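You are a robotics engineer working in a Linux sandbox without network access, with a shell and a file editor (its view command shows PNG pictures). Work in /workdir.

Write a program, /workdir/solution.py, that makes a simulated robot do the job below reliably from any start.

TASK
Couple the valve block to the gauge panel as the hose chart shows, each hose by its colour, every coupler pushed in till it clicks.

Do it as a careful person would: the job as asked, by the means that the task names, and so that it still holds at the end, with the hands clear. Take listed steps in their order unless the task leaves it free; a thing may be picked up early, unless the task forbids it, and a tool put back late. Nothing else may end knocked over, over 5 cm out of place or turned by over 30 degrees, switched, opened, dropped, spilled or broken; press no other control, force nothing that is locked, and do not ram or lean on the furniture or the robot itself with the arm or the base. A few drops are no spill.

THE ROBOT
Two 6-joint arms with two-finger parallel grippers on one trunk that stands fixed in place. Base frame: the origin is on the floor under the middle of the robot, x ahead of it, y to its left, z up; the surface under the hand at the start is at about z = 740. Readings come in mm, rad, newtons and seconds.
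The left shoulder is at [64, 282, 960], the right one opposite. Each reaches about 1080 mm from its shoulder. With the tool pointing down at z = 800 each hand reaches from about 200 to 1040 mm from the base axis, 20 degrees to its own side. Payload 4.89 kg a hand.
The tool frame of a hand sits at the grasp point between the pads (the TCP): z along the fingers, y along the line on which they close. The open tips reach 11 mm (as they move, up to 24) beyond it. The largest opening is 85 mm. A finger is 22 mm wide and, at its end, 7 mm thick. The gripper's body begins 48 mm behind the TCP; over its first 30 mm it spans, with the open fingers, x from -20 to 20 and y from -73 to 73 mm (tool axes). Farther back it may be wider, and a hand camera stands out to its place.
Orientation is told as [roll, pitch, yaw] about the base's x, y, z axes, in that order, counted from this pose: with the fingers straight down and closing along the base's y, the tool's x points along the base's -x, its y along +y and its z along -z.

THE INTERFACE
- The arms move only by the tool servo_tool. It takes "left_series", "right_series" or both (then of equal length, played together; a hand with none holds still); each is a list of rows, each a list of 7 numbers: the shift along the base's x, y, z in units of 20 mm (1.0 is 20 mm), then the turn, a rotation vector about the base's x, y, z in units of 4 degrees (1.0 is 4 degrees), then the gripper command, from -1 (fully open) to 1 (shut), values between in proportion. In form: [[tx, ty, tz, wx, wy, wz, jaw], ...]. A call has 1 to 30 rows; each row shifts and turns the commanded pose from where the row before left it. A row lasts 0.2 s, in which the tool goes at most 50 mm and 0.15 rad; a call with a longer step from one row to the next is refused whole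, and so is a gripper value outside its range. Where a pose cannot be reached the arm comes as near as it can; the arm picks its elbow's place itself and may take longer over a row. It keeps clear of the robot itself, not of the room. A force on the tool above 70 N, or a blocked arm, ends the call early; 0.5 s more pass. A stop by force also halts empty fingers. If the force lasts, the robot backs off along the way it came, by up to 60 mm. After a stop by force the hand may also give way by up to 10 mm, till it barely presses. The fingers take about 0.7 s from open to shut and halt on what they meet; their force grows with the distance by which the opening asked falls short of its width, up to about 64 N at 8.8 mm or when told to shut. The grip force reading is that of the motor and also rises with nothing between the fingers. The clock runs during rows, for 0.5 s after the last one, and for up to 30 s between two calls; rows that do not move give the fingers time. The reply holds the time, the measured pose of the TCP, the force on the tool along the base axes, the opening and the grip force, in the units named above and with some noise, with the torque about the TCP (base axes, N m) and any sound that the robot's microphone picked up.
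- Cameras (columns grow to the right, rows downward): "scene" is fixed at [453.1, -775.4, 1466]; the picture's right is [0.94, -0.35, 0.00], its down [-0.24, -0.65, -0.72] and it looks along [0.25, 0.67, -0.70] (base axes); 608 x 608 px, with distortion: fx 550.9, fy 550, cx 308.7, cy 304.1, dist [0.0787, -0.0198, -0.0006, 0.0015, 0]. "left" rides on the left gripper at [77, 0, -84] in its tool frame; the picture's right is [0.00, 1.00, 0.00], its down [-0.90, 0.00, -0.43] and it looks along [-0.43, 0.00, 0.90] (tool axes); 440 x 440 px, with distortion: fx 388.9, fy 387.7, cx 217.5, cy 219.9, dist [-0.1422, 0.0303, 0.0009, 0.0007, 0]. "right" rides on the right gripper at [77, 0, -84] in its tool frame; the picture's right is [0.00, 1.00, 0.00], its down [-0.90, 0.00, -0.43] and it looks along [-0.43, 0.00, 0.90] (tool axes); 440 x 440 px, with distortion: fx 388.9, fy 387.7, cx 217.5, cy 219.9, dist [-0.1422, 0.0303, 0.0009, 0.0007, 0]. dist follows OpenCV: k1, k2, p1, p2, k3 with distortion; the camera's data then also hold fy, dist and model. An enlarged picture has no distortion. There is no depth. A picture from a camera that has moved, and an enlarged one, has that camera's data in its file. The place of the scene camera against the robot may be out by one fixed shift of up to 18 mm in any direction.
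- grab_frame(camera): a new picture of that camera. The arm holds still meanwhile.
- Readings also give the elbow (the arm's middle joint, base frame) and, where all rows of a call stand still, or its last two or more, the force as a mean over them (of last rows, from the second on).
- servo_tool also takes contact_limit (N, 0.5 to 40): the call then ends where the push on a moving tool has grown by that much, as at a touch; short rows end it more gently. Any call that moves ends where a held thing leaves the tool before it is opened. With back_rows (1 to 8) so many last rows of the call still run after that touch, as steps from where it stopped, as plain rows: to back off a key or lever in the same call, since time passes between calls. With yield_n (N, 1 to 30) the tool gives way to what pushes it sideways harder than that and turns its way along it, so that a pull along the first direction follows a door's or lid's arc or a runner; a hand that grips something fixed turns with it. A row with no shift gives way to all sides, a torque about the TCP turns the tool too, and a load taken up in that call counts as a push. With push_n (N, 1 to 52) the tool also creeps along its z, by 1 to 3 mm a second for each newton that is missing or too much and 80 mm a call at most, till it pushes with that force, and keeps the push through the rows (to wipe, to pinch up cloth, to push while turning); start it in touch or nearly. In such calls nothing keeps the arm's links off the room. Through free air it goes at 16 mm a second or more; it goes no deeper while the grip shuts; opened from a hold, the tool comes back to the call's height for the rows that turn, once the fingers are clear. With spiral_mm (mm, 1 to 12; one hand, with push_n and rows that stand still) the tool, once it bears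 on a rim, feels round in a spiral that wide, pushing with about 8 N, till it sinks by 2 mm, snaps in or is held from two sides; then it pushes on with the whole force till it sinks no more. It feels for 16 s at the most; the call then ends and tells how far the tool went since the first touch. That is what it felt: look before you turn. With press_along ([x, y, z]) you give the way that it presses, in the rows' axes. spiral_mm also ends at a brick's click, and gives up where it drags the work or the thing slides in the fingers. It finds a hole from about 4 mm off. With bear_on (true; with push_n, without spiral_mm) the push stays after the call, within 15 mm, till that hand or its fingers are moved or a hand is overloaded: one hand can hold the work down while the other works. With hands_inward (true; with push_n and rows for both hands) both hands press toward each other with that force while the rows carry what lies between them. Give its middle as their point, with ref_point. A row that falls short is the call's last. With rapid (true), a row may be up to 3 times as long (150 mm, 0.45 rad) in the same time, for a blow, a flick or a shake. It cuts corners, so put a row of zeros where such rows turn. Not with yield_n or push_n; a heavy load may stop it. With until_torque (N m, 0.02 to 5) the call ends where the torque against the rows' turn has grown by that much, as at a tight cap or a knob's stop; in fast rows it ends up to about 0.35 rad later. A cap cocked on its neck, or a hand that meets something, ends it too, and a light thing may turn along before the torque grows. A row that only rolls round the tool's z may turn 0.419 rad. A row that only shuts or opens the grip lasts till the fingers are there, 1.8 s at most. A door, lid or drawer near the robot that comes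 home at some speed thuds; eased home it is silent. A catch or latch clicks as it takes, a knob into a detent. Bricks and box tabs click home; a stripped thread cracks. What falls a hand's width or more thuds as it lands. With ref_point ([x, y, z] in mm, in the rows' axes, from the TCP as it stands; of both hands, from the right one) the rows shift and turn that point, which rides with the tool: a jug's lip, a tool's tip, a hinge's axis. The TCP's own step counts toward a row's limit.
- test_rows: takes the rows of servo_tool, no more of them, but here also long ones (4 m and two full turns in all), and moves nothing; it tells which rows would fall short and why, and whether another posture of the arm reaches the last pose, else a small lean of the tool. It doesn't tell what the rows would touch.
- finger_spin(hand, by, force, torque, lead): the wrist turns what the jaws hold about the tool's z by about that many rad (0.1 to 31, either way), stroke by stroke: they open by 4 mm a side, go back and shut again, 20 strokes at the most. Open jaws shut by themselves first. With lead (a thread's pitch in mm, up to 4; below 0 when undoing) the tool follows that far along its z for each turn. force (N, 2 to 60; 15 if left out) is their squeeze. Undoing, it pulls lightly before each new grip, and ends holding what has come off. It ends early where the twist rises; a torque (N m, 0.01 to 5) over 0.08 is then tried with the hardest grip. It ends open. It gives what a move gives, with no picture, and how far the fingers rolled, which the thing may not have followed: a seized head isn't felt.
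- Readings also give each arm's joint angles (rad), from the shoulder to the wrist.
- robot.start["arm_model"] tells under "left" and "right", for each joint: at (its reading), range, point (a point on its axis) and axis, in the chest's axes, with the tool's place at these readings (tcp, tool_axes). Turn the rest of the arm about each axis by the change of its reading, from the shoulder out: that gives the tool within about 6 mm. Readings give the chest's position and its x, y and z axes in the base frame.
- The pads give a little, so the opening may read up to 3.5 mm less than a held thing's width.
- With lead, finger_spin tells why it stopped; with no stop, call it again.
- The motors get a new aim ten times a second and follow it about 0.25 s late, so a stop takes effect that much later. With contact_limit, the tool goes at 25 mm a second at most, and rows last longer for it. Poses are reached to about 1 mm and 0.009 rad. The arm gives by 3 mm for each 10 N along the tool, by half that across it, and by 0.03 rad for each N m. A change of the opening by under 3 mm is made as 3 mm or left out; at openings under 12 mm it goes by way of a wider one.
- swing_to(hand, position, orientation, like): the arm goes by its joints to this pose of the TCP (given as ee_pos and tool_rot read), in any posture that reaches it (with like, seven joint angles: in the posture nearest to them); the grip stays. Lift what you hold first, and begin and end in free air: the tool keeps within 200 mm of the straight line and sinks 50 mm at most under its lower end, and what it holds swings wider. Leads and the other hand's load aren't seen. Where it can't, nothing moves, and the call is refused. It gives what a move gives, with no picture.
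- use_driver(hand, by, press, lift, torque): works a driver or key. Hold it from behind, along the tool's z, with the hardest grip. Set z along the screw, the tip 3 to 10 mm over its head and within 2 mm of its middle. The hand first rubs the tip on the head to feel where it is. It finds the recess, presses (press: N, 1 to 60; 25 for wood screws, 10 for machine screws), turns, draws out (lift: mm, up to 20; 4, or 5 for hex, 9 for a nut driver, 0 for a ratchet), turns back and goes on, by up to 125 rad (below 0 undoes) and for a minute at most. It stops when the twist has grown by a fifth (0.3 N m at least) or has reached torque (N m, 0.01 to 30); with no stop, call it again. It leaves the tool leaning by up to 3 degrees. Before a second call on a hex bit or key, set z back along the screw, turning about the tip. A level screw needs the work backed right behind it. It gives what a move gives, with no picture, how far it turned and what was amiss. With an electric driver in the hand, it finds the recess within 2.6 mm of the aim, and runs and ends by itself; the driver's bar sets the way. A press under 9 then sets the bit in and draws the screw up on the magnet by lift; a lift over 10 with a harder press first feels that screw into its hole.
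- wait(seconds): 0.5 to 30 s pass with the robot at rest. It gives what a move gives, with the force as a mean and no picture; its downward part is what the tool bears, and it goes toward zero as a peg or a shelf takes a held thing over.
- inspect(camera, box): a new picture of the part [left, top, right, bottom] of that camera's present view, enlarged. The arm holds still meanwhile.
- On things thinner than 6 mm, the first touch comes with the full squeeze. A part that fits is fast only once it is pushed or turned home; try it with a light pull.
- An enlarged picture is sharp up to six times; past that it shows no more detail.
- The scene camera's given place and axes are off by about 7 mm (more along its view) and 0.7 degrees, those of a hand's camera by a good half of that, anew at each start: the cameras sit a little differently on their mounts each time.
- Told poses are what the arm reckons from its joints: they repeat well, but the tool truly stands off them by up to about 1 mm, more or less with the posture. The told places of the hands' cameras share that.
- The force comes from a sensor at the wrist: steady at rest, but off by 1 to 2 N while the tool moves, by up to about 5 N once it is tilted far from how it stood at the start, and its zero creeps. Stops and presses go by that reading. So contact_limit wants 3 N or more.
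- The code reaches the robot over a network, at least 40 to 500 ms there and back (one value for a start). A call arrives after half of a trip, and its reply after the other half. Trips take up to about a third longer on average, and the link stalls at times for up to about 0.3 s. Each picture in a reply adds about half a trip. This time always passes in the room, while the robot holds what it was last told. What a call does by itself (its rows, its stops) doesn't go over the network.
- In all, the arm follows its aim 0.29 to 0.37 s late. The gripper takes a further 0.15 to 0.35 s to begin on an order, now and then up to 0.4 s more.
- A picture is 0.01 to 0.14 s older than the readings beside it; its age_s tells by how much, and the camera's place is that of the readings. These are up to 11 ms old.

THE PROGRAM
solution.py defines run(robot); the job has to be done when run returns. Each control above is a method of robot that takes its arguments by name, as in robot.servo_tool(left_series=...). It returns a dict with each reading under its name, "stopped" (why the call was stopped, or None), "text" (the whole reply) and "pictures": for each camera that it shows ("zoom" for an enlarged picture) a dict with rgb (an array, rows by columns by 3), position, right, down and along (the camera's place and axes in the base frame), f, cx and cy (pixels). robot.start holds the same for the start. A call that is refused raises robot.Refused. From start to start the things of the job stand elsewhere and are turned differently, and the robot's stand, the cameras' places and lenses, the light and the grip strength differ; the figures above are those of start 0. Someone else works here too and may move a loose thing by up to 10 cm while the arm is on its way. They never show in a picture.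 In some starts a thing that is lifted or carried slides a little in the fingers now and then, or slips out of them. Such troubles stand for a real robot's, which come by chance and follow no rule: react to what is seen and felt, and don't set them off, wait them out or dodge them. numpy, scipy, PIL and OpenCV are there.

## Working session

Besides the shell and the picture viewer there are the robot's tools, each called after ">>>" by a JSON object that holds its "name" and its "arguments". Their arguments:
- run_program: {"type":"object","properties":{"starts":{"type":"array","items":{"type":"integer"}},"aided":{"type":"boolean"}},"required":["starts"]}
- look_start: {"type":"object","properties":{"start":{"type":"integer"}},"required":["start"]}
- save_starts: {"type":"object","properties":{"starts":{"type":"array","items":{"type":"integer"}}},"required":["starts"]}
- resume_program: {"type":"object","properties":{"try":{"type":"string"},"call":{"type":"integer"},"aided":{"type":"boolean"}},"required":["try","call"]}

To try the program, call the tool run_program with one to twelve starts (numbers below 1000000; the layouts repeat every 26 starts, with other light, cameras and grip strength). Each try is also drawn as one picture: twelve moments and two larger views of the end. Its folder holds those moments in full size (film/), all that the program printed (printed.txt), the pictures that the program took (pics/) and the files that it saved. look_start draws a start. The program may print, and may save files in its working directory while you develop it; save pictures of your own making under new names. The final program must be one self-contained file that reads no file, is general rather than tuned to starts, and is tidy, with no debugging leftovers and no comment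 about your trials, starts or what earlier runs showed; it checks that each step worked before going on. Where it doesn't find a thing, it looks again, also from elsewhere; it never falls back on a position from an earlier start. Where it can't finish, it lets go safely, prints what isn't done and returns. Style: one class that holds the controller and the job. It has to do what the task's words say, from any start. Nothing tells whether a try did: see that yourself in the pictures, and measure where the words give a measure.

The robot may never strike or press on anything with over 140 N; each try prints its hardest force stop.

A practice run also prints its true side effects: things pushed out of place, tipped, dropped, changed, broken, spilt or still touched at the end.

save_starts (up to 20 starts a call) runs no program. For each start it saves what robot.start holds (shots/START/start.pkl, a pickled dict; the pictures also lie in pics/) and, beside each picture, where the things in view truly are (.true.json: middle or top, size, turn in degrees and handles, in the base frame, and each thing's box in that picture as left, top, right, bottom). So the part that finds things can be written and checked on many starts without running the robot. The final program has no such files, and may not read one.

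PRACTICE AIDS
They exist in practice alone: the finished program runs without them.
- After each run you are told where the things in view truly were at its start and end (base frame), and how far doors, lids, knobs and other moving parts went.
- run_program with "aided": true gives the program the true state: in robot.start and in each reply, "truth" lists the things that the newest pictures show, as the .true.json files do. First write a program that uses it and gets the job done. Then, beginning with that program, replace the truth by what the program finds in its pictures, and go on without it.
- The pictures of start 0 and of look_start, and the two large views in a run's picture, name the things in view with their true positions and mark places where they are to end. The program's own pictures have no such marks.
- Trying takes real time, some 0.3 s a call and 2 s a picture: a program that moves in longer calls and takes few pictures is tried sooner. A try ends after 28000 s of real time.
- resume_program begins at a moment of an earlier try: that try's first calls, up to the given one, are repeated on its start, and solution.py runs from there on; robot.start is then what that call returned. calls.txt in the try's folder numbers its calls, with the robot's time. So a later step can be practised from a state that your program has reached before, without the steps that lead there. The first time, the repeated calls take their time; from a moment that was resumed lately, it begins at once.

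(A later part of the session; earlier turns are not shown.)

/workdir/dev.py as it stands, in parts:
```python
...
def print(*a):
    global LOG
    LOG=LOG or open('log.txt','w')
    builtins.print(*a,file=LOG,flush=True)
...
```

>>> {"name": "run_program", "arguments": {"starts": [46,48,49,50,51,52,53,54,55,56,57,58]}}

```text
start 46: the program ran to its end; ended at 1088 s after 572 calls; force stops 0; side effects: none; picture: runs/027_start46/film.png
truly, at the start (base frame, mm): red test hose middle [806.0, -480.0, 743.0]; red coupler middle [683.0, -389.0, 748.0], turned -119.0 degrees; red coupler middle [664.0, -424.0, 748.0], turned -119.0 degrees; blue test hose middle [825.0, 345.0, 743.0]; blue coupler middle [670.0, 328.0, 748.0], turned -79.0 degrees; blue coupler middle [688.0, 286.0, 748.0], turned -79.0 degrees; yellow test hose middle [702.0, 134.0, 743.0]; yellow coupler middle [553.0, 169.0, 748.0], turned -96.0 degrees; yellow coupler middle [549.0, 129.0, 748.0], turned -96.0 degrees; green test hose middle [710.0, -399.0, 746.0]; green coupler middle [560.0, -413.0, 748.0], turned -79.0 degrees; green coupler middle [567.0, -452.0, 748.0], turned -79.0 degrees; black test hose middle [718.0, 285.0, 744.0]; black coupler middle [565.0, 286.0, 748.0], turned -82.0 degrees; black coupler middle [569.0, 246.0, 748.0], turned -82.0 degrees; orange test hose middle [848.0, -305.0, 743.0]
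truly, at the end (base frame, mm): red test hose middle [767.0, 58.0, 837.0]; red coupler middle [648.0, 35.0, 812.0], turned -90.0 degrees; red coupler middle [786.0, -53.0, 804.0], turned 70.0 degrees; blue test hose middle [752.0, -51.0, 833.0]; blue coupler middle [786.0, 55.0, 804.0], turned 45.0 degrees; blue coupler middle [648.0, -11.0, 812.0], turned -91.0 degrees; yellow test hose middle [783.0, -46.0, 848.0]; yellow coupler middle [648.0, -57.0, 812.0], turned -89.0 degrees; yellow coupler middle [786.0, -161.0, 804.0], turned 20.0 degrees; green test hose middle [686.0, 11.0, 818.0]; green coupler middle [648.0, -103.0, 812.0], turned -89.0 degrees; green coupler middle [786.0, 1.0, 804.0], turned 163.0 degrees; black test hose middle [697.0, -259.0, 853.0]; black coupler middle [786.0, -215.0, 804.0], turned 71.0 degrees; black coupler middle [648.0, -149.0, 812.0], turned -90.0 degrees; orange test hose middle [685.0, -81.0, 845.0]

start 48: the program ran to its end; ended at 1676 s after 834 calls; force stops 0; side effects: none; picture: runs/027_start48/film.png
truly, at the start (base frame, mm): red test hose middle [885.0, -201.0, 745.0]; red coupler middle [733.0, -233.0, 748.0], turned -74.0 degrees; red coupler middle [755.0, -282.0, 748.0], turned -66.0 degrees; blue test hose middle [880.0, 534.0, 743.0]; blue coupler middle [729.0, 515.0, 748.0], turned -75.0 degrees; blue coupler middle [739.0, 477.0, 748.0], turned -75.0 degrees; yellow test hose middle [909.0, 298.0, 743.0]; yellow coupler middle [759.0, 321.0, 748.0], turned -96.0 degrees; yellow coupler middle [755.0, 281.0, 748.0], turned -96.0 degrees; green test hose middle [790.0, -310.0, 743.0]; green coupler middle [639.0, -344.0, 748.0], turned -58.0 degrees; green coupler middle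 [660.0, -377.0, 748.0], turned -54.0 degrees; black test hose middle [728.0, 340.0, 744.0]; black coupler middle [668.0, 291.0, 748.0], turned -128.0 degrees; black coupler middle [644.0, 260.0, 748.0], turned -128.0 degrees; orange test hose middle [857.0, -196.0, 745.0]
truly, at the end (base frame, mm): red test hose middle [839.0, 129.0, 829.0]; red coupler middle [886.0, 97.0, 804.0], turned 70.0 degrees; red coupler middle [748.0, 185.0, 812.0], turned 3.0 degrees; blue test hose middle [883.0, 115.0, 834.0]; blue coupler middle [886.0, 205.0, 804.0], turned -92.0 degrees; blue coupler middle [748.0, 139.0, 812.0], turned 12.0 degrees; yellow test hose middle [848.0, 108.0, 817.0]; yellow coupler middle [747.0, 93.0, 813.0], turned -86.0 degrees; yellow coupler middle [886.0, -11.0, 804.0], turned 107.0 degrees; green test hose middle [894.0, 50.0, 850.0]; green coupler middle [748.0, 47.0, 812.0], turned -90.0 degrees; green coupler middle [886.0, 151.0, 804.0], turned 98.0 degrees; black test hose middle [852.0, 21.0, 809.0]; black coupler middle [748.0, 1.0, 812.0], turned -92.0 degrees; black coupler middle [886.0, -65.0, 804.0], turned -179.0 degrees; orange test hose middle [871.0, -77.0, 842.0]

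start 49: the program ran to its end; ended at 1317 s after 664 calls; force stops 0; side effects: none; picture: runs/027_start49/film.png
truly, at the start (base frame, mm): red test hose middle [839.0, -425.0, 745.0]; red coupler middle [689.0, -394.0, 748.0], turned -92.0 degrees; red coupler middle [685.0, -438.0, 748.0], turned -90.0 degrees; blue test hose middle [708.0, 399.0, 743.0]; blue coupler middle [565.0, 345.0, 748.0], turned -62.0 degrees; blue coupler middle [584.0, 310.0, 748.0], turned -62.0 degrees; yellow test hose middle [711.0, 126.0, 743.0]; yellow coupler middle [560.0, 154.0, 748.0], turned -93.0 degrees; yellow coupler middle [558.0, 114.0, 748.0], turned -93.0 degrees; green test hose middle [733.0, -431.0, 744.0]; green coupler middle [582.0, -438.0, 748.0], turned -79.0 degrees; green coupler middle [585.0, -478.0, 748.0], turned -81.0 degrees; black test hose middle [760.0, 240.0, 743.0]; black coupler middle [607.0, 232.0, 748.0], turned -79.0 degrees; black coupler middle [614.0, 193.0, 748.0], turned -79.0 degrees; orange test hose middle [824.0, -338.0, 743.0]
truly, at the end (base frame, mm): red test hose middle [757.0, 60.0, 865.0]; red coupler middle [648.0, 35.0, 812.0], turned 45.0 degrees; red coupler middle [786.0, -53.0, 804.0], turned 16.0 degrees; blue test hose middle [686.0, 74.0, 812.0]; blue coupler middle [648.0, -11.0, 812.0], turned 45.0 degrees; blue coupler middle [786.0, 55.0, 804.0], turned -170.0 degrees; yellow test hose middle [681.0, -170.0, 830.0]; yellow coupler middle [786.0, -161.0, 804.0], turned 44.0 degrees; yellow coupler middle [648.0, -57.0, 812.0], turned -96.0 degrees; green test hose middle [805.0, -76.0, 851.0]; green coupler middle [648.0, -103.0, 812.0], turned -88.0 degrees; green coupler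 middle [786.0, 1.0, 804.0], turned 110.0 degrees; black test hose middle [698.0, -258.0, 847.0]; black coupler middle [786.0, -215.0, 804.0], turned 75.0 degrees; black coupler middle [648.0, -149.0, 812.0], turned -91.0 degrees; orange test hose middle [763.0, -165.0, 856.0]
truly, parts that move: parts scale tare button slides from 0 (shut) to 2 (open) mm: -0 at the start, -0 to -0 on the way, -0 at the end

start 50: the program ran to its end; ended at 1477 s after 699 calls; force stops 0; side effects: none; picture: runs/027_start50/film.png
truly, at the start (base frame, mm): red test hose middle [809.0, -346.0, 743.0]; red coupler middle [665.0, -295.0, 748.0], turned -102.0 degrees; red coupler middle [656.0, -334.0, 748.0], turned -102.0 degrees; blue test hose middle [809.0, 415.0, 743.0]; blue coupler middle [656.0, 422.0, 748.0], turned -85.0 degrees; blue coupler middle [659.0, 383.0, 748.0], turned -85.0 degrees; yellow test hose middle [825.0, 270.0, 743.0]; yellow coupler middle [672.0, 273.0, 748.0], turned -84.0 degrees; yellow coupler middle [676.0, 234.0, 748.0], turned -84.0 degrees; green test hose middle [712.0, -306.0, 746.0]; green coupler middle [562.0, -307.0, 748.0], turned -85.0 degrees; green coupler middle [566.0, -347.0, 748.0], turned -85.0 degrees; black test hose middle [698.0, 300.0, 743.0]; black coupler middle [559.0, 296.0, 748.0], turned -104.0 degrees; black coupler middle [550.0, 257.0, 748.0], turned -104.0 degrees; orange test hose middle [746.0, -208.0, 743.0]
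truly, at the end (base frame, mm): red test hose middle [772.0, 159.0, 845.0]; red coupler middle [649.0, 135.0, 812.0], turned -95.0 degrees; red coupler middle [786.0, 47.0, 804.0], turned 64.0 degrees; blue test hose middle [759.0, 51.0, 850.0]; blue coupler middle [786.0, 155.0, 804.0], turned 45.0 degrees; blue coupler middle [648.0, 89.0, 812.0], turned -95.0 degrees; yellow test hose middle [790.0, 49.0, 855.0]; yellow coupler middle [786.0, -61.0, 804.0], turned 98.0 degrees; yellow coupler middle [648.0, 43.0, 812.0], turned -89.0 degrees; green test hose middle [683.0, 27.0, 830.0]; green coupler middle [648.0, -3.0, 812.0], turned -92.0 degrees; green coupler middle [786.0, 101.0, 804.0], turned -146.0 degrees; black test hose middle [756.0, -13.0, 848.0]; black coupler middle [648.0, -49.0, 812.0], turned -93.0 degrees; black coupler middle [786.0, -115.0, 804.0], turned 119.0 degrees; orange test hose middle [680.0, 17.0, 822.0]
truly, parts that move: parts scale tare button slides from 0 (shut) to 2 (open) mm: -0 at the start, -0 to -0 on the way, -0 at the end

start 51: the program ran to its end; ended at 1285 s after 637 calls; force stops 0; side effects: none; picture: runs/027_start51/film.png
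truly, at the start (base frame, mm): red test hose middle [792.0, -315.0, 743.0]; red coupler middle [643.0, -280.0, 748.0], turned -96.0 degrees; red coupler middle [639.0, -319.0, 748.0], turned -96.0 degrees; blue test hose middle [785.0, 546.0, 743.0]; blue coupler middle [646.0, 483.0, 748.0], turned -58.0 degrees; blue coupler middle [667.0, 449.0, 748.0], turned -58.0 degrees; yellow test hose middle [791.0, 217.0, 744.0]; yellow coupler middle [639.0, 209.0, 748.0], turned -83.0 degrees; yellow coupler middle [644.0, 169.0, 748.0], turned -83.0 degrees; green test hose middle [935.0, -412.0, 743.0]; green coupler middle [787.0, -373.0, 748.0], turned -97.0 degrees; green coupler middle [782.0, -413.0, 748.0], turned -97.0 degrees; black test hose middle [881.0, 284.0, 743.0]; black coupler middle [757.0, 365.0, 748.0], turned -126.0 degrees; black coupler middle [733.0, 333.0, 748.0], turned -126.0 degrees; orange test hose middle [804.0, -176.0, 743.0]
truly, at the end (base frame, mm): red test hose middle [870.0, 162.0, 869.0]; red coupler middle [748.0, 135.0, 812.0], turned -90.0 degrees; red coupler middle [886.0, 47.0, 804.0], turned 64.0 degrees; blue test hose middle [816.0, 205.0, 838.0]; blue coupler middle [748.0, 89.0, 812.0], turned -83.0 degrees; blue coupler middle [886.0, 155.0, 804.0], turned 32.0 degrees; yellow test hose middle [893.0, 41.0, 872.0]; yellow coupler middle [886.0, -61.0, 804.0], turned 58.0 degrees; yellow coupler middle [748.0, 43.0, 812.0], turned -89.0 degrees; green test hose middle [772.0, 108.0, 837.0]; green coupler middle [748.0, -3.0, 812.0], turned -83.0 degrees; green coupler middle [886.0, 101.0, 804.0], turned 127.0 degrees; black test hose middle [888.0, -30.0, 891.0]; black coupler middle [886.0, -115.0, 804.0],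 turned 102.0 degrees; black coupler middle [749.0, -49.0, 812.0], turned -86.0 degrees; orange test hose middle [787.0, -24.0, 820.0]

start 52: the program ran to its end; ended at 2406 s after 957 calls; force stops 0; side effects: none; picture: runs/027_start52/film.png
truly, at the start (base frame, mm): red test hose middle [862.0, -336.0, 743.0]; red coupler middle [711.0, -310.0, 748.0], turned -92.0 degrees; red coupler middle [710.0, -350.0, 748.0], turned -92.0 degrees; blue test hose middle [831.0, 292.0, 745.0]; blue coupler middle [730.0, 408.0, 748.0], turned -126.0 degrees; blue coupler middle [705.0, 377.0, 748.0], turned -132.0 degrees; yellow test hose middle [770.0, 177.0, 743.0]; yellow coupler middle [619.0, 203.0, 748.0], turned -92.0 degrees; yellow coupler middle [616.0, 163.0, 748.0], turned -92.0 degrees; green test hose middle [743.0, -470.0, 743.0]; green coupler middle [590.0, -459.0, 748.0], turned -86.0 degrees; green coupler middle [592.0, -499.0, 748.0], turned -86.0 degrees; black test hose middle [861.0, 318.0, 745.0]; black coupler middle [708.0, 322.0, 748.0], turned -86.0 degrees; black coupler middle [714.0, 284.0, 748.0], turned -90.0 degrees; orange test hose middle [740.0, -259.0, 743.0]
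truly, at the end (base frame, mm): red test hose middle [806.0, -28.0, 862.0]; red coupler middle [698.0, 84.0, 812.0], turned -89.0 degrees; red coupler middle [836.0, -3.0, 804.0], turned 81.0 degrees; blue test hose middle [782.0, -9.0, 860.0]; blue coupler middle [837.0, 106.0, 805.0], turned 11.0 degrees; blue coupler middle [699.0, 38.0, 812.0], turned -87.0 degrees; yellow test hose middle [722.0, -113.0, 823.0]; yellow coupler middle [836.0, -111.0, 804.0], turned 45.0 degrees; yellow coupler middle [698.0, -7.0, 812.0], turned -101.0 degrees; green test hose middle [824.0, -71.0, 866.0]; green coupler middle [836.0, 51.0, 804.0], turned 88.0 degrees; green coupler middle [698.0, -53.0, 812.0], turned -91.0 degrees; black test hose middle [770.0, -247.0, 802.0]; black coupler middle [776.0, -78.0, 851.0], turned 153.0 degrees; black coupler middle [842.0, -372.0, 751.0], turned 88.0 degrees; orange test hose middle [817.0, -170.0, 819.0]
truly, parts that move: parts scale tare button slides from 0 (shut) to 2 (open) mm: -0 at the start, -0 to -0 on the way, -0 at the end

start 53: the program ran to its end; ended at 1585 s after 679 calls; force stops 0; side effects: none; picture: runs/027_start53/film.png
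truly, at the start (base frame, mm): red test hose middle [875.0, -362.0, 745.0]; red coupler middle [714.0, -378.0, 748.0], turned -76.0 degrees; red coupler middle [741.0, -409.0, 748.0], turned -85.0 degrees; blue test hose middle [829.0, 371.0, 743.0]; blue coupler middle [676.0, 360.0, 748.0], turned -78.0 degrees; blue coupler middle [685.0, 321.0, 748.0], turned -78.0 degrees; yellow test hose middle [928.0, 140.0, 743.0]; yellow coupler middle [784.0, 186.0, 748.0], turned -106.0 degrees; yellow coupler middle [773.0, 147.0, 748.0], turned -106.0 degrees; green test hose middle [817.0, -441.0, 744.0]; green coupler middle [679.0, -478.0, 748.0], turned -61.0 degrees; green coupler middle [676.0, -521.0, 748.0], turned -65.0 degrees; black test hose middle [839.0, 226.0, 743.0]; black coupler middle [687.0, 246.0, 748.0], turned -90.0 degrees; black coupler middle [687.0, 206.0, 748.0], turned -90.0 degrees; orange test hose middle [760.0, -157.0, 771.0]
truly, at the end (base frame, mm): red test hose middle [796.0, -88.0, 869.0]; red coupler middle [887.0, -53.0, 804.0], turned 96.0 degrees; red coupler middle [748.0, 35.0, 812.0], turned -94.0 degrees; blue test hose middle [855.0, -55.0, 850.0]; blue coupler middle [886.0, 55.0, 804.0], turned 50.0 degrees; blue coupler middle [748.0, -11.0, 813.0], turned -91.0 degrees; yellow test hose middle [875.0, -36.0, 843.0]; yellow coupler middle [748.0, -57.0, 812.0], turned 57.0 degrees; yellow coupler middle [886.0, -161.0, 804.0], turned -10.0 degrees; green test hose middle [887.0, -118.0, 835.0]; green coupler middle [886.0, 1.0, 804.0], turned 139.0 degrees; green coupler middle [748.0, -103.0, 812.0], turned -90.0 degrees; black test hose middle [796.0, -261.0, 847.0]; black coupler middle [886.0, -215.0, 804.0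], turned 75.0 degrees; black coupler middle [748.0, -149.0, 812.0], turned -101.0 degrees; orange test hose middle [742.0, -111.0, 828.0]

start 54: the program ran to its end; ended at 1464 s after 686 calls; force stops 0; side effects: none; picture: runs/027_start54/film.png
truly, at the start (base frame, mm): red test hose middle [802.0, -351.0, 743.0]; red coupler middle [652.0, -320.0, 748.0], turned -94.0 degrees; red coupler middle [649.0, -360.0, 748.0], turned -94.0 degrees; blue test hose middle [947.0, 301.0, 743.0]; blue coupler middle [796.0, 329.0, 748.0], turned -93.0 degrees; blue coupler middle [794.0, 289.0, 748.0], turned -93.0 degrees; yellow test hose middle [796.0, 146.0, 744.0]; yellow coupler middle [664.0, 147.0, 748.0], turned -113.0 degrees; yellow coupler middle [648.0, 110.0, 748.0], turned -113.0 degrees; green test hose middle [937.0, -402.0, 743.0]; green coupler middle [791.0, -453.0, 748.0], turned -59.0 degrees; green coupler middle [811.0, -488.0, 748.0], turned -59.0 degrees; black test hose middle [805.0, 313.0, 745.0]; black coupler middle [656.0, 342.0, 748.0], turned -91.0 degrees; black coupler middle [655.0, 302.0, 748.0], turned -91.0 degrees; orange test hose middle [794.0, -261.0, 743.0]
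truly, at the end (base frame, mm): red test hose middle [861.0, 120.0, 829.0]; red coupler middle [748.0, 85.0, 812.0], turned -85.0 degrees; red coupler middle [886.0, -3.0, 804.0], turned 90.0 degrees; blue test hose middle [815.0, 146.0, 813.0]; blue coupler middle [748.0, 39.0, 812.0], turned -84.0 degrees; blue coupler middle [886.0, 105.0, 804.0], turned 42.0 degrees; yellow test hose middle [892.0, 3.0, 840.0]; yellow coupler middle [886.0, -111.0, 804.0], turned 151.0 degrees; yellow coupler middle [748.0, -7.0, 812.0], turned -91.0 degrees; green test hose middle [850.0, -72.0, 857.0]; green coupler middle [886.0, 51.0, 804.0], turned 67.0 degrees; green coupler middle [748.0, -53.0, 812.0], turned -91.0 degrees; black test hose middle [793.0, -210.0, 840.0]; black coupler middle [886.0, -165.0, 804.0], turned 49.0 degrees; black coupler middle [748.0, -99.0, 812.0], turned -91.0 degrees; orange test hose middle [781.0, -66.0, 832.0]
truly, parts that move: parts scale tare button slides from 0 (shut) to 2 (open) mm: -0 at the start, -0 to -0 on the way, -0 at the end

start 55: the program ran to its end; ended at 1506 s after 594 calls; force stops 0; side effects: none; picture: runs/027_start55/film.png
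truly, at the start (base frame, mm): red test hose middle [855.0, -369.0, 743.0]; red coupler middle [722.0, -294.0, 748.0], turned -112.0 degrees; red coupler middle [707.0, -331.0, 748.0], turned -112.0 degrees; blue test hose middle [849.0, 541.0, 743.0]; blue coupler middle [712.0, 474.0, 748.0], turned -56.0 degrees; blue coupler middle [734.0, 441.0, 748.0], turned -56.0 degrees; yellow test hose middle [790.0, 298.0, 743.0]; yellow coupler middle [648.0, 240.0, 748.0], turned -60.0 degrees; yellow coupler middle [668.0, 205.0, 748.0], turned -60.0 degrees; green test hose middle [793.0, -472.0, 743.0]; green coupler middle [654.0, -406.0, 748.0], turned -108.0 degrees; green coupler middle [642.0, -445.0, 748.0], turned -108.0 degrees; black test hose middle [750.0, 403.0, 743.0]; black coupler middle [597.0, 392.0, 748.0], turned -79.0 degrees; black coupler middle [605.0, 353.0, 748.0], turned -79.0 degrees; orange test hose middle [805.0, -221.0, 743.0]
truly, at the end (base frame, mm): red test hose middle [819.0, 159.0, 839.0]; red coupler middle [836.0, 47.0, 804.0], turned 64.0 degrees; blue test hose middle [729.0, 169.0, 799.0]; blue coupler middle [836.0, 155.0, 804.0], turned 175.0 degrees; yellow test hose middle [815.0, 62.0, 836.0]; yellow coupler middle [698.0, 43.0, 812.0], turned -89.0 degrees; yellow coupler middle [836.0, -61.0, 804.0], turned 74.0 degrees; green test hose middle [828.0, -25.0, 832.0]; green coupler middle [836.0, 101.0, 804.0], turned 144.0 degrees; green coupler middle [698.0, -3.0, 812.0], turned -91.0 degrees; black test hose middle [750.0, -161.0, 858.0]; black coupler middle [836.0, -115.0, 804.0], turned 83.0 degrees; black coupler middle [698.0, -49.0, 812.0], turned -92.0 degrees; orange test hose middle [731.0, 18.0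, 839.0]; orange coupler middle [698.0, -95.0, 812.0], turned -91.0 degrees; orange coupler middle [836.0, -7.0, 804.0], turned 136.0 degrees
truly, parts that move: parts scale tare button slides from 0 (shut) to 2 (open) mm: -0 at the start, -0 to -0 on the way, -0 at the end

start 56: the program ran to its end; ended at 1270 s after 636 calls; force stops 0; side effects: none; picture: runs/027_start56/film.png
truly, at the start (base frame, mm): red test hose middle [900.0, -294.0, 743.0]; red coupler middle [747.0, -296.0, 748.0], turned -82.0 degrees; red coupler middle [752.0, -336.0, 748.0], turned -82.0 degrees; blue test hose middle [871.0, 513.0, 743.0]; blue coupler middle [724.0, 474.0, 748.0], turned -68.0 degrees; blue coupler middle [739.0, 437.0, 748.0], turned -68.0 degrees; yellow test hose middle [795.0, 204.0, 755.0]; yellow coupler middle [648.0, 231.0, 748.0], turned -99.0 degrees; yellow coupler middle [642.0, 191.0, 748.0], turned -99.0 degrees; green test hose middle [834.0, -467.0, 743.0]; green coupler middle [692.0, -410.0, 748.0], turned -104.0 degrees; green coupler middle [682.0, -449.0, 748.0], turned -104.0 degrees; black test hose middle [907.0, 305.0, 743.0]; black coupler middle [761.0, 351.0, 748.0], turned -100.0 degrees; black coupler middle [754.0, 311.0, 748.0], turned -100.0 degrees; orange test hose middle [905.0, -183.0, 743.0]
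truly, at the end (base frame, mm): red test hose middle [791.0, 12.0, 868.0]; red coupler middle [886.0, 47.0, 804.0], turned 82.0 degrees; blue test hose middle [859.0, 49.0, 853.0]; blue coupler middle [886.0, 155.0, 804.0], turned 42.0 degrees; yellow test hose middle [871.0, 65.0, 838.0]; yellow coupler middle [748.0, 43.0, 812.0], turned -88.0 degrees; yellow coupler middle [886.0, -61.0, 804.0], turned 88.0 degrees; green test hose middle [881.0, -24.0, 833.0]; green coupler middle [886.0, 101.0, 804.0], turned 140.0 degrees; green coupler middle [748.0, -3.0, 812.0], turned -94.0 degrees; black test hose middle [798.0, -158.0, 845.0]; black coupler middle [886.0, -115.0, 804.0], turned 72.0 degrees; black coupler middle [748.0, -49.0, 812.0], turned -92.0 degrees; orange test hose middle [788.0, -25.0, 820.0]; orange coupler middle [748.0, -95.0, 812.0], turned 131.0 degrees; orange coupler middle [887.0, -7.0, 804.0], turned 46.0 degrees
truly, parts that move: parts scale tare button slides from 0 (shut) to 2 (open) mm: -0 at the start, -0 to -0 on the way, -0 at the end

start 57: the program ran to its end; ended at 2076 s after 830 calls; force stops 0; side effects: none; picture: runs/027_start57/film.png
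truly, at the start (base frame, mm): red test hose middle [854.0, -459.0, 745.0]; red coupler middle [740.0, -351.0, 748.0], turned -129.0 degrees; red coupler middle [725.0, -388.0, 748.0], turned -129.0 degrees; blue test hose middle [852.0, 302.0, 747.0]; blue coupler middle [746.0, 412.0, 748.0], turned -133.0 degrees; blue coupler middle [722.0, 380.0, 748.0], turned -129.0 degrees; yellow test hose middle [796.0, 256.0, 746.0]; yellow coupler middle [652.0, 207.0, 748.0], turned -64.0 degrees; yellow coupler middle [669.0, 171.0, 748.0], turned -64.0 degrees; green test hose middle [797.0, -431.0, 744.0]; green coupler middle [645.0, -442.0, 748.0], turned -78.0 degrees; green coupler middle [652.0, -483.0, 748.0], turned -80.0 degrees; black test hose middle [812.0, 357.0, 743.0]; black coupler middle [661.0, 326.0, 748.0], turned -72.0 degrees; black coupler middle [675.0, 289.0, 748.0], turned -72.0 degrees; orange test hose middle [907.0, -298.0, 743.0]
truly, at the end (base frame, mm): red test hose middle [804.0, 117.0, 814.0]; red coupler middle [698.0, 85.0, 812.0], turned -89.0 degrees; red coupler middle [836.0, -2.0, 805.0], turned 103.0 degrees; blue test hose middle [651.0, 103.0, 767.0]; blue coupler middle [801.0, 103.0, 782.0], turned 119.0 degrees; blue coupler middle [752.0, 84.0, 763.0], turned 76.0 degrees; yellow test hose middle [773.0, 20.0, 830.0]; yellow coupler middle [698.0, -7.0, 812.0], turned -89.0 degrees; yellow coupler middle [836.0, -110.0, 805.0], turned 34.0 degrees; green test hose middle [744.0, 68.0, 879.0]; green coupler middle [836.0, 51.0, 804.0], turned -103.0 degrees; green coupler middle [698.0, -53.0, 812.0], turned 90.0 degrees; black test hose middle [817.0, -55.0, 849.0]; black coupler middle [698.0, -99.0, 812.0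], turned -88.0 degrees; black coupler middle [836.0, -165.0, 804.0], turned 60.0 degrees; orange test hose middle [825.0, -168.0, 834.0]

start 58: the program ran to its end; ended at 1238 s after 667 calls; force stops 0; side effects: none; picture: runs/027_start58/film.png
truly, at the start (base frame, mm): red test hose middle [758.0, -296.0, 743.0]; red coupler middle [605.0, -291.0, 748.0], turned -84.0 degrees; red coupler middle [609.0, -330.0, 748.0], turned -84.0 degrees; blue test hose middle [882.0, 407.0, 744.0]; blue coupler middle [734.0, 436.0, 748.0], turned -87.0 degrees; blue coupler middle [729.0, 406.0, 748.0], turned -100.0 degrees; yellow test hose middle [813.0, 269.0, 743.0]; yellow coupler middle [661.0, 287.0, 748.0], turned -90.0 degrees; yellow coupler middle [661.0, 247.0, 748.0], turned -90.0 degrees; green test hose middle [856.0, -427.0, 743.0]; green coupler middle [706.0, -395.0, 748.0], turned -95.0 degrees; green coupler middle [703.0, -434.0, 748.0], turned -95.0 degrees; black test hose middle [747.0, 410.0, 744.0]; black coupler middle [599.0, 402.0, 748.0], turned -83.0 degrees; black coupler middle [598.0, 364.0, 748.0], turned -79.0 degrees; orange test hose middle [754.0, -185.0, 743.0]
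truly, at the end (base frame, mm): red test hose middle [811.0, 162.0, 816.0]; red coupler middle [698.0, 135.0, 812.0], turned -82.0 degrees; red coupler middle [836.0, 47.0, 804.0], turned 91.0 degrees; blue test hose middle [816.0, 51.0, 835.0]; blue coupler middle [836.0, 155.0, 804.0], turned 107.0 degrees; blue coupler middle [698.0, 89.0, 812.0], turned 179.0 degrees; yellow test hose middle [727.0, -77.0, 839.0]; yellow coupler middle [836.0, -61.0, 804.0], turned 91.0 degrees; yellow coupler middle [698.0, 43.0, 812.0], turned -92.0 degrees; green test hose middle [819.0, -21.0, 859.0]; green coupler middle [836.0, 101.0, 804.0], turned 80.0 degrees; green coupler middle [698.0, -3.0, 812.0], turned -90.0 degrees; black test hose middle [750.0, -163.0, 854.0]; black coupler middle [836.0, -115.0, 804.0], turned 72.0 degrees; black coupler middle [698.0, -49.0, 812.0], turned -90.0 degrees; orange test hose middle [733.0, 18.0, 840.0]
```

```bash
cd /workdir && Q=1 python sm.py 200 runs/027_start* | cut -c1-260
```

```text
== runs/027_start46
All six hoses are coupled.
1087.4 END real 1926.9Traceback (most recent call last):
  File "/workdir/sm.py", line 37, in <module>
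    for d in sys.argv[2:]: summary(d,int(sys.argv[1]))
                           ~~~~~~~^^^^^^^^^^^^^^^^^^^^
  File "/workdir/sm.py", line 26, in summary
    elif b.startswith('> '): cur.append({'take_hanging':'take','lay_down':'LAY','press_again':'AGAIN','draw_out':'DRAW','sweep_mouth':'SWEEP','unplug':'UNPLUG'}[w[1]]) if w[1] not in ('press_home','recover','hoist') else None
                                        ~~~~~~~~~~~~~~~~~~~~~~~~~~~~~~~~~~~~~~~~~~~~~~~~~~~~~~~~~~~~~~~~~~~~~~~~~~~~~~~~~~~~~~~~~~~~~~~~~~~~~~~~~~~~~~~~~~~~~~~~^^^^^^
KeyError: 'clear_port'
```

```bash
cd /workdir && sed -i "s/'unplug':'UNPLUG'}/'unplug':'UNPLUG','clear_port':'CLEAR'}/" sm.py && Q=1 python sm.py 200 runs/027_start* | grep -v 'All six' | cut -c1-200
```

```text
== runs/027_start46
1087.4 END real 1926.9
== runs/027_start48
  58 c44 v18 black E(-82,223,8,-38,0) pickl35 take ~ T38 r>6 ok l>R ok
 230 c134 v36 yellow E(9,252,8,-6,0) pickl35 take r>5 spiral ok l>A ok
 410 c222 v52 orange E(-43,-240,8,-18,0) pickr35 take l>4 nobore SWEEP spiral DRAW [no click at port 4]
 586 c303 v67 orange l>4 ok r>L ok
 848 c441 v85 blue E(-22,446,8,14,0) pickl50 take l>1 DRAW [no click at port 1]
1009 c514 v100 blue l>1 ok r>T ok
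1091 c561 v102 red E(66,-212,8,4,0) pickr20 [the fingers met something beside the red coupl]
1129 c583 v109 red E(53,-192,8,2,0) pickr20 [the fingers met something beside the red coupl]
1170 c605 v116 red E(36,-247,8,20,0) pickr15 take ~ ~ ~ LAY take T39 [the hanging end of the red hose was not within]
1373 c684 v143 red take T41 r>3 DRAW [no click at port 3]
1472 c735 v151 red r>3 DRAW [no click at port 3]
1535 c767 v152 red l>P ok CLEAR r>3 ok
1676.2 END real 3291.7
== runs/027_start49
 219 c128 v34 orange E(47,-256,8,12,0) pickr35 take T19 !!left [the left arm could not go on]
 324 c172 v48 orange take ~ T23 [the hanging end of the orange hose was not wit]
 364 c195 v57 orange take T21 l>4 ok r>L spiral ok
 490 c261 v66 black E(-36,273,8,11,0) pickl35 take r>6 spiral ok l>R ok
 838 c433 v98 blue E(-67,390,8,28,0) pickl35 take ~ THUD !!left [the left arm could not go on]
 948 c483 v114 blue take T31 [the hanging end of the blue hose was not withi]
1008 c502 v121 blue take T30 l>1 ok r>T ok
1125 c566 v130 red E(-60,-284,8,-30,0) pickr35 take l>3 ok r>P spiral ok
1316.8 END real 2192.6
== runs/027_start50
 415 c211 v50 black E(-91,276,8,-14,0) pickl35 take T17 r>6 ok l>R spiral ok
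 602 c297 v66 green E(-86,-327,8,5,0) pickr35 take !!left [the left arm could not go on]
 703 c342 v80 green take l>2 ok r>B DRAW [no click at port B]
 850 c414 v89 green r>B ok
 885 c435 v90 blue E(8,362,8,4,0) pickl35 take r>1 ok l>T DRAW [no click at port T]
1095 c529 v106 blue l>T DRAW [no click at port T]
1152 c558 v107 blue CLEAR l>T ok
1255 c596 v108 red E(16,-315,8,-11,0) pickr35 take l>3 ok r>P spiral ok
1477.0 END real 2584.3
== runs/027_start51
 227 c131 v34 orange E(-91,-238,8,18,0) pickr10 take LAY take T25 [the hanging end of the orange hose was not wit]
 414 c200 v55 orange take T24 r>4 ok l>L ok
 542 c270 v64 black E(-14,314,8,-36,0) pickl35 take r>6 ok l>R spiral ok
 719 c356 v80 green E(35,-392,8,-7,0) pickr35 take ~ l>2 ok r>B spiral ok
1091 c538 v114 red E(-109,-299,8,-5,0) pickr35 take l>3 ok r>P spiral ok
1285.1 END real 2226.3
== runs/027_start52
 785 c398 v82 black E(37,217,8,-32,0) pickl30 take T17 r>6 spiral nobore SWEEP spiral nobore SWEEP spiral nobore [the bore of port 6 was not found]
 990 c466 v97 black LAY take h? [the hanging end of the black hose was not foun]
1087 c503 v111 black take h? ~ [the hanging end of the black hose was not foun]
1135 c530 v123 black LAY E(-69,410,8,-7,0) pickl35 take T13 [the grip on the black coupler was 0.0 mm wide]
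1251 c581 v137 black take T13 r>6 spiral ok l>R spiral nobore SWEEP spiral nobore SWEEP spiral nobore [the bore of port R was not found]
1456 c655 v146 black LAY UNPLUG DRAW POP !!touch [the right arm could not go on]
1569 c695 v152 black !!touch [the right arm could not go on] LAY
1915 c800 v174 black E(-84,-413,8,43,0) pickr35 THUD !!left [the right arm could not go on]
2037 c827 v181 black E(-91,-351,8,8,0) pickr35 !!touch [the right arm could not go on]
2143 c850 v188 black !!touch [the right arm could not go on]
2145 c852 v188 black THUD !!left [the right arm could not go on]
2152 c856 v188 black E(148,-342,11,158,10) E(148,-342,11,158,13) E(148,-343,11,158,12)
Not done: black hose to port 6, black hose to port R
2405.8 END real 4339.6
== runs/027_start53
 260 c126 v34 yellow E(23,229,8,-16,0) pickl5 take LAY take T23 [the hanging end of the yellow hose was not wit]
 467 c194 v55 yellow take ~ T23 [the hanging end of the yellow hose was not wit]
 515 c217 v64 yellow take T22 l>5 ok r>A ok
 660 c283 v73 black E(-63,287,8,0,0) pickl35 take r>6 spiral ok l>R spiral DRAW [no click at port R]
 898 c382 v89 black l>R ok
1584.6 END real 2543.2
== runs/027_start54
  66 c44 v18 yellow E(-101,140,8,-23,0) pickl35 take T18 r>5 ok l>A ok
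 242 c127 v34 orange E(-102,-187,8,-23,0) pickr0 take LAY take T22 [the hanging end of the orange hose was not wit]
 441 c196 v55 orange take T21 r>4 ok l>L ok
 573 c263 v64 blue E(47,359,8,-3,0) pickl35 [the fingers met something beside the blue coup]
1192 c557 v123 green E(61,-457,8,30,0) pickr35 take l>2 DRAW [no click at port 2]
1361 c630 v138 green l>2 ok r>B ok
1463.7 END real 2453.5
== runs/027_start55
 852 c390 v84 blue E(36,420,8,34,0) pickl35 take r>1 THUD !!left [the right and the left arm could not go on]
 976 c438 v98 blue take T31 l>1 ok r>T ok
1505.2 END real 2390.9
== runs/027_start56
 226 c132 v34 orange E(13,-226,8,18,0) pickr0 take ~ LAY take T21 [the hanging end of the orange hose was not wit]
 419 c204 v57 orange take T21 r>4 ok l>L ok
1270.2 END real 2163.5
== runs/027_start57
 250 c127 v34 yellow E(-49,237,8,25,0) pickl35 take r>5 spiral ok l>A ok
 454 c216 v50 blue E(-9,199,8,-55,0) pickl20 take h? h? h? h? [the hanging end of the blue hose was not found]
 565 c254 v61 blue !!touch [the left arm could not go on]
 580 c258 v61 blue take h? h? h? h? [the hanging end of the blue hose was not found]
 610 c271 v65 blue LAY E(-80,422,8,-33,0) pickl35 !!touch [the left arm could not go on]
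 778 c304 v72 blue THUD, !!left [the left arm could not go on]
 785 c308 v72 blue E(79,244,12,-122,-6) pickl10 !!touch [the left arm could not go on]
 897 c331 v79 blue !!touch [the left arm could not go on]
 906 c333 v79 blue take h? h? h? h? [the hanging end of the blue hose was not found]
 937 c346 v83 blue LAY E(-71,402,8,-37,0) pickl35 THUD, !!touch [the left arm could not go on]
1109 c381 v90 blue
1202 c401 v96 black E(-34,340,8,24,0) pickl35 take r>6 spiral ok l>R ok
1589 c573 v128 green E(-41,-410,8,31,0) pickr35 [the fingers met something beside the green cou]
1629 c595 v135 green E(-54,-384,8,6,0) pickr35 [the fingers met something beside the green cou]
1884 c721 v164 blue
Not done: blue hose to port 1, blue hose to port T
2075.5 END real 3018.4
== runs/027_start58
 393 c213 v50 black E(-102,344,8,11,0) pickl35 take ~ ~ r>6 spiral ok l>R ok
 585 c308 v70 blue E(-61,391,8,-10,0) pickl35 [the fingers met something beside the blue coup]
 619 c330 v77 blue E(-51,422,8,-20,0) pickl35 [the fingers met something beside the blue coup]
 988 c534 v116 green E(3,-454,8,-5,0) pickr35 take l>2 DRAW [no click at port 2]
1138 c605 v131 green l>2 ok r>B ok
1237.5 END real 2221.7
```

```bash
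cd /workdir && cat mo.py | head -20; cat > sc.py <<'EOF'
# sc.py rundir cols size t0 t1 [crop]: scene pictures between two times
import sys,re,glob,cv2,numpy as np
d=sys.argv[1]; cols,size,t0,t1=map(int,sys.argv[2:6]); crop=[int(x) for x in sys.argv[6].split(',')] if len(sys.argv)>6 else (0,0,608,608)
T={int(l.split()[0]):float(l.split()[1]) for l in open(d+'/calls.txt') if l[0].isdigit()}
import json
ims=[]
F=sorted(glob.glob(d+'/pics/*_scene.png'),key=lambda f:int(f.split('/')[-1].split('_')[0]))
for f in F:
    n=int(f.split('/')[-1].split('_')[0]); t=T.get(n,0)
    if t0<=t<=t1:
        im=cv2.imread(f)[crop[1]:crop[3],crop[0]:crop[2]]; im=cv2.resize(im,(size,size*im.shape[0]//im.shape[1]),interpolation=cv2.INTER_CUBIC); cv2.putText(im,'%d c%d'%(t,n),(4,14),0,0.5,(0,255,255),1); ims.append(im)
print(len(ims),[f.split('/')[-1] for f in F[:8]])
while len(ims)%cols: ims.append(np.zeros_like(ims[0]))
cv2.imwrite('v/a.png',np.vstack([np.hstack(ims[i:i+cols]) for i in range(0,len(ims),cols)]))
EOF
ls runs/027_start57/pics | head; ls runs/027_start57/pics | grep -c scene.png; awk '$1+0>450 && $1+0<1205' runs/027_start57/log.txt | grep -vE 'hang True|hang False|cpu 0\.[0-9]+$' | cut -c1-250 | head -70
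```

```text
import sys, cv2, numpy as np
# usage: mo.py out cols size files...
out,cols,size=sys.argv[1],int(sys.argv[2]),int(sys.argv[3])
ims=[]
for f in sys.argv[4:]:
    im=cv2.imread(f); h,w=im.shape[:2]; k=size/max(h,w)
    im=cv2.resize(im,None,fx=k,fy=k,interpolation=cv2.INTER_AREA if k<1 else cv2.INTER_CUBIC)
    c=np.zeros((size,size,3),np.uint8); c[:im.shape[0],:im.shape[1]]=im[:size,:size]
    cv2.putText(c,f.split('/')[-1][:-4],(4,14),0,0.45,(0,255,255),1); ims.append(c)
while len(ims)%cols: ims.append(np.zeros_like(ims[0]))
cv2.imwrite(out,np.vstack([np.hstack(ims[i:i+cols]) for i in range(0,len(ims),cols)]))
000_left.json
000_left.png
000_right.json
000_right.png
000_scene.json
000_scene.png
003_right.json
003_right.png
006_right.json
006_right.png
43
 451.3 c213 v50        . [ 0.4 -0.8 27.5] [ -0.1 -55. ] [-0.8 -0.8 -1.7] 26.4
 453.0 c214 v50        . [-37.3  -0.5  42. ] [ -0.1 -54.6] [-1.7 -1.3 -2. ] 26.4
 454.8 c215 v50        . [-94.9  -0.3  81.4] [ -0.2 -54.6] [-0.7 -1.9 -1.3] 26.4
 454.8 c216 v50  > work_on blue
 481.4 c229 v56      rig [ -9. 199.   8.] -55 0
 481.4 c229 v56    > pick left {blue [690.4 169.4 749.2] 0.00 -54.6 2.9 0.97 -0.14 True} 20
 508.4 c240 v57  < work_on True cpu 1.50
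 508.4 c240 v57  > work_on blue
 508.4 c240 v57    > hoist left
 547.5 c243 v57    > take_hanging right [700.5 270.  901.2]
 560.4 c252 v61  > recover
 565.1 c254 v61  > work_on blue
 565.1 c254 v61    > hoist left
 580.1 c257 v61      !! ["stopped in row 9 (left hand): the force on the tool changed by as much as was asked; the commanded pose now lies on the row's line, as far along as the tool got"]
 580.1 c258 v61  > recover
 580.1 c258 v61  > work_on blue
 580.1 c258 v61    > hoist left
 593.3 c260 v61    > take_hanging right [700.5 270.  901.2]
 606.0 c269 v65  > recover
 610.5 c271 v65  > work_on blue
 610.5 c271 v65    > lay_down left
 662.5 c280 v65  > work_on blue
 718.4 c293 v71      rig [-80. 422.   8.] -33 0
 718.4 c293 v71    > pick left {blue [621.3 392.8 749.2] 0.00 -33.2 2.7 0.94 -0.19 True} 35
 750.5 c302 v72  < work_on True cpu 1.64
 750.5 c302 v72  > work_on blue
 750.5 c302 v72    > hoist left
 778.3 c303 v72      !! ["stopped in row 27 (left hand): the force on the tool changed by as much as was asked; the commanded pose now lies on the row's line, as far along as the tool got"]
 778.3 c304 v72  > recover
 778.3 c304 v72  > work_on blue
 778.3 c304 v72    > hoist left
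 778.3 c305 v72      HEARD thud, thud
 781.1 c305 v72      !! ['heard: thud, thud', 'stopped in row 3 (left hand): the held thing left the tool; the commanded pose is now the measured one']
 781.1 c306 v72  > recover
 785.8 c308 v72  > work_on blue
 832.1 c319 v78      rig [ 79. 244.  12.] -122 -6
 832.1 c319 v78    > pick left {blue [779.2 213.9 753.2] -6.3 -122.2 1.73 0.76 -0.23 False} 10
 868.4 c329 v79  < work_on True cpu 1.66
 868.4 c329 v79  > work_on blue
 868.4 c329 v79    > hoist left
 897.1 c330 v79      !! ["stopped in row 28 (left hand): the force on the tool changed by as much as was asked; the commanded pose now lies on the row's line, as far along as the tool got"]
 897.1 c331 v79  > recover
 897.1 c331 v79  > work_on blue
 897.1 c331 v79    > hoist left
 906.0 c332 v79      !! ["stopped in row 10 (left hand): the force on the tool changed by as much as was asked; the commanded pose now lies on the row's line, as far along as the tool got"]
 906.0 c333 v79  > recover
 906.0 c333 v79  > work_on blue
 906.0 c333 v79    > hoist left
 920.5 c335 v79    > take_hanging right [700.5 270.  901.2]
 933.3 c344 v83  > recover
 937.8 c346 v83  > work_on blue
 937.8 c346 v83    > lay_down left
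 989.4 c355 v83  > work_on blue
1043.8 c368 v89      rig [-71. 402.   8.] -37 0
1043.8 c368 v89    > pick left {blue [630.1 372.1 749.2] 0.00 -37.2 3.1 0.95 -0.20 True} 35
1075.8 c377 v90  < work_on True cpu 1.68
1075.8 c377 v90  > work_on blue
1075.8 c377 v90    > hoist left
1075.8 c378 v90      HEARD thud, thud
1104.7 c378 v90      !! ['heard: thud, thud', "stopped in row 28 (left hand): the force on the tool changed by as much as was asked; the commanded pose now lies on the row's line, as far along as the tool got"]
1104.7 c379 v90  > recover
1109.3 c381 v90  > work_on blue
1202.1 c401 v96  < work_on False cpu 1.72
1202.1 c401 v96  > work_on black
```

```bash
cd /workdir && python sc.py runs/027_start57 4 400 450 1110 60,60,608,608
```

```text
13 ['000_scene.png', '075_scene.png', '101_scene.png', '128_scene.png', '153_scene.png', '177_scene.png', '200_scene.png', '226_scene.png']
```

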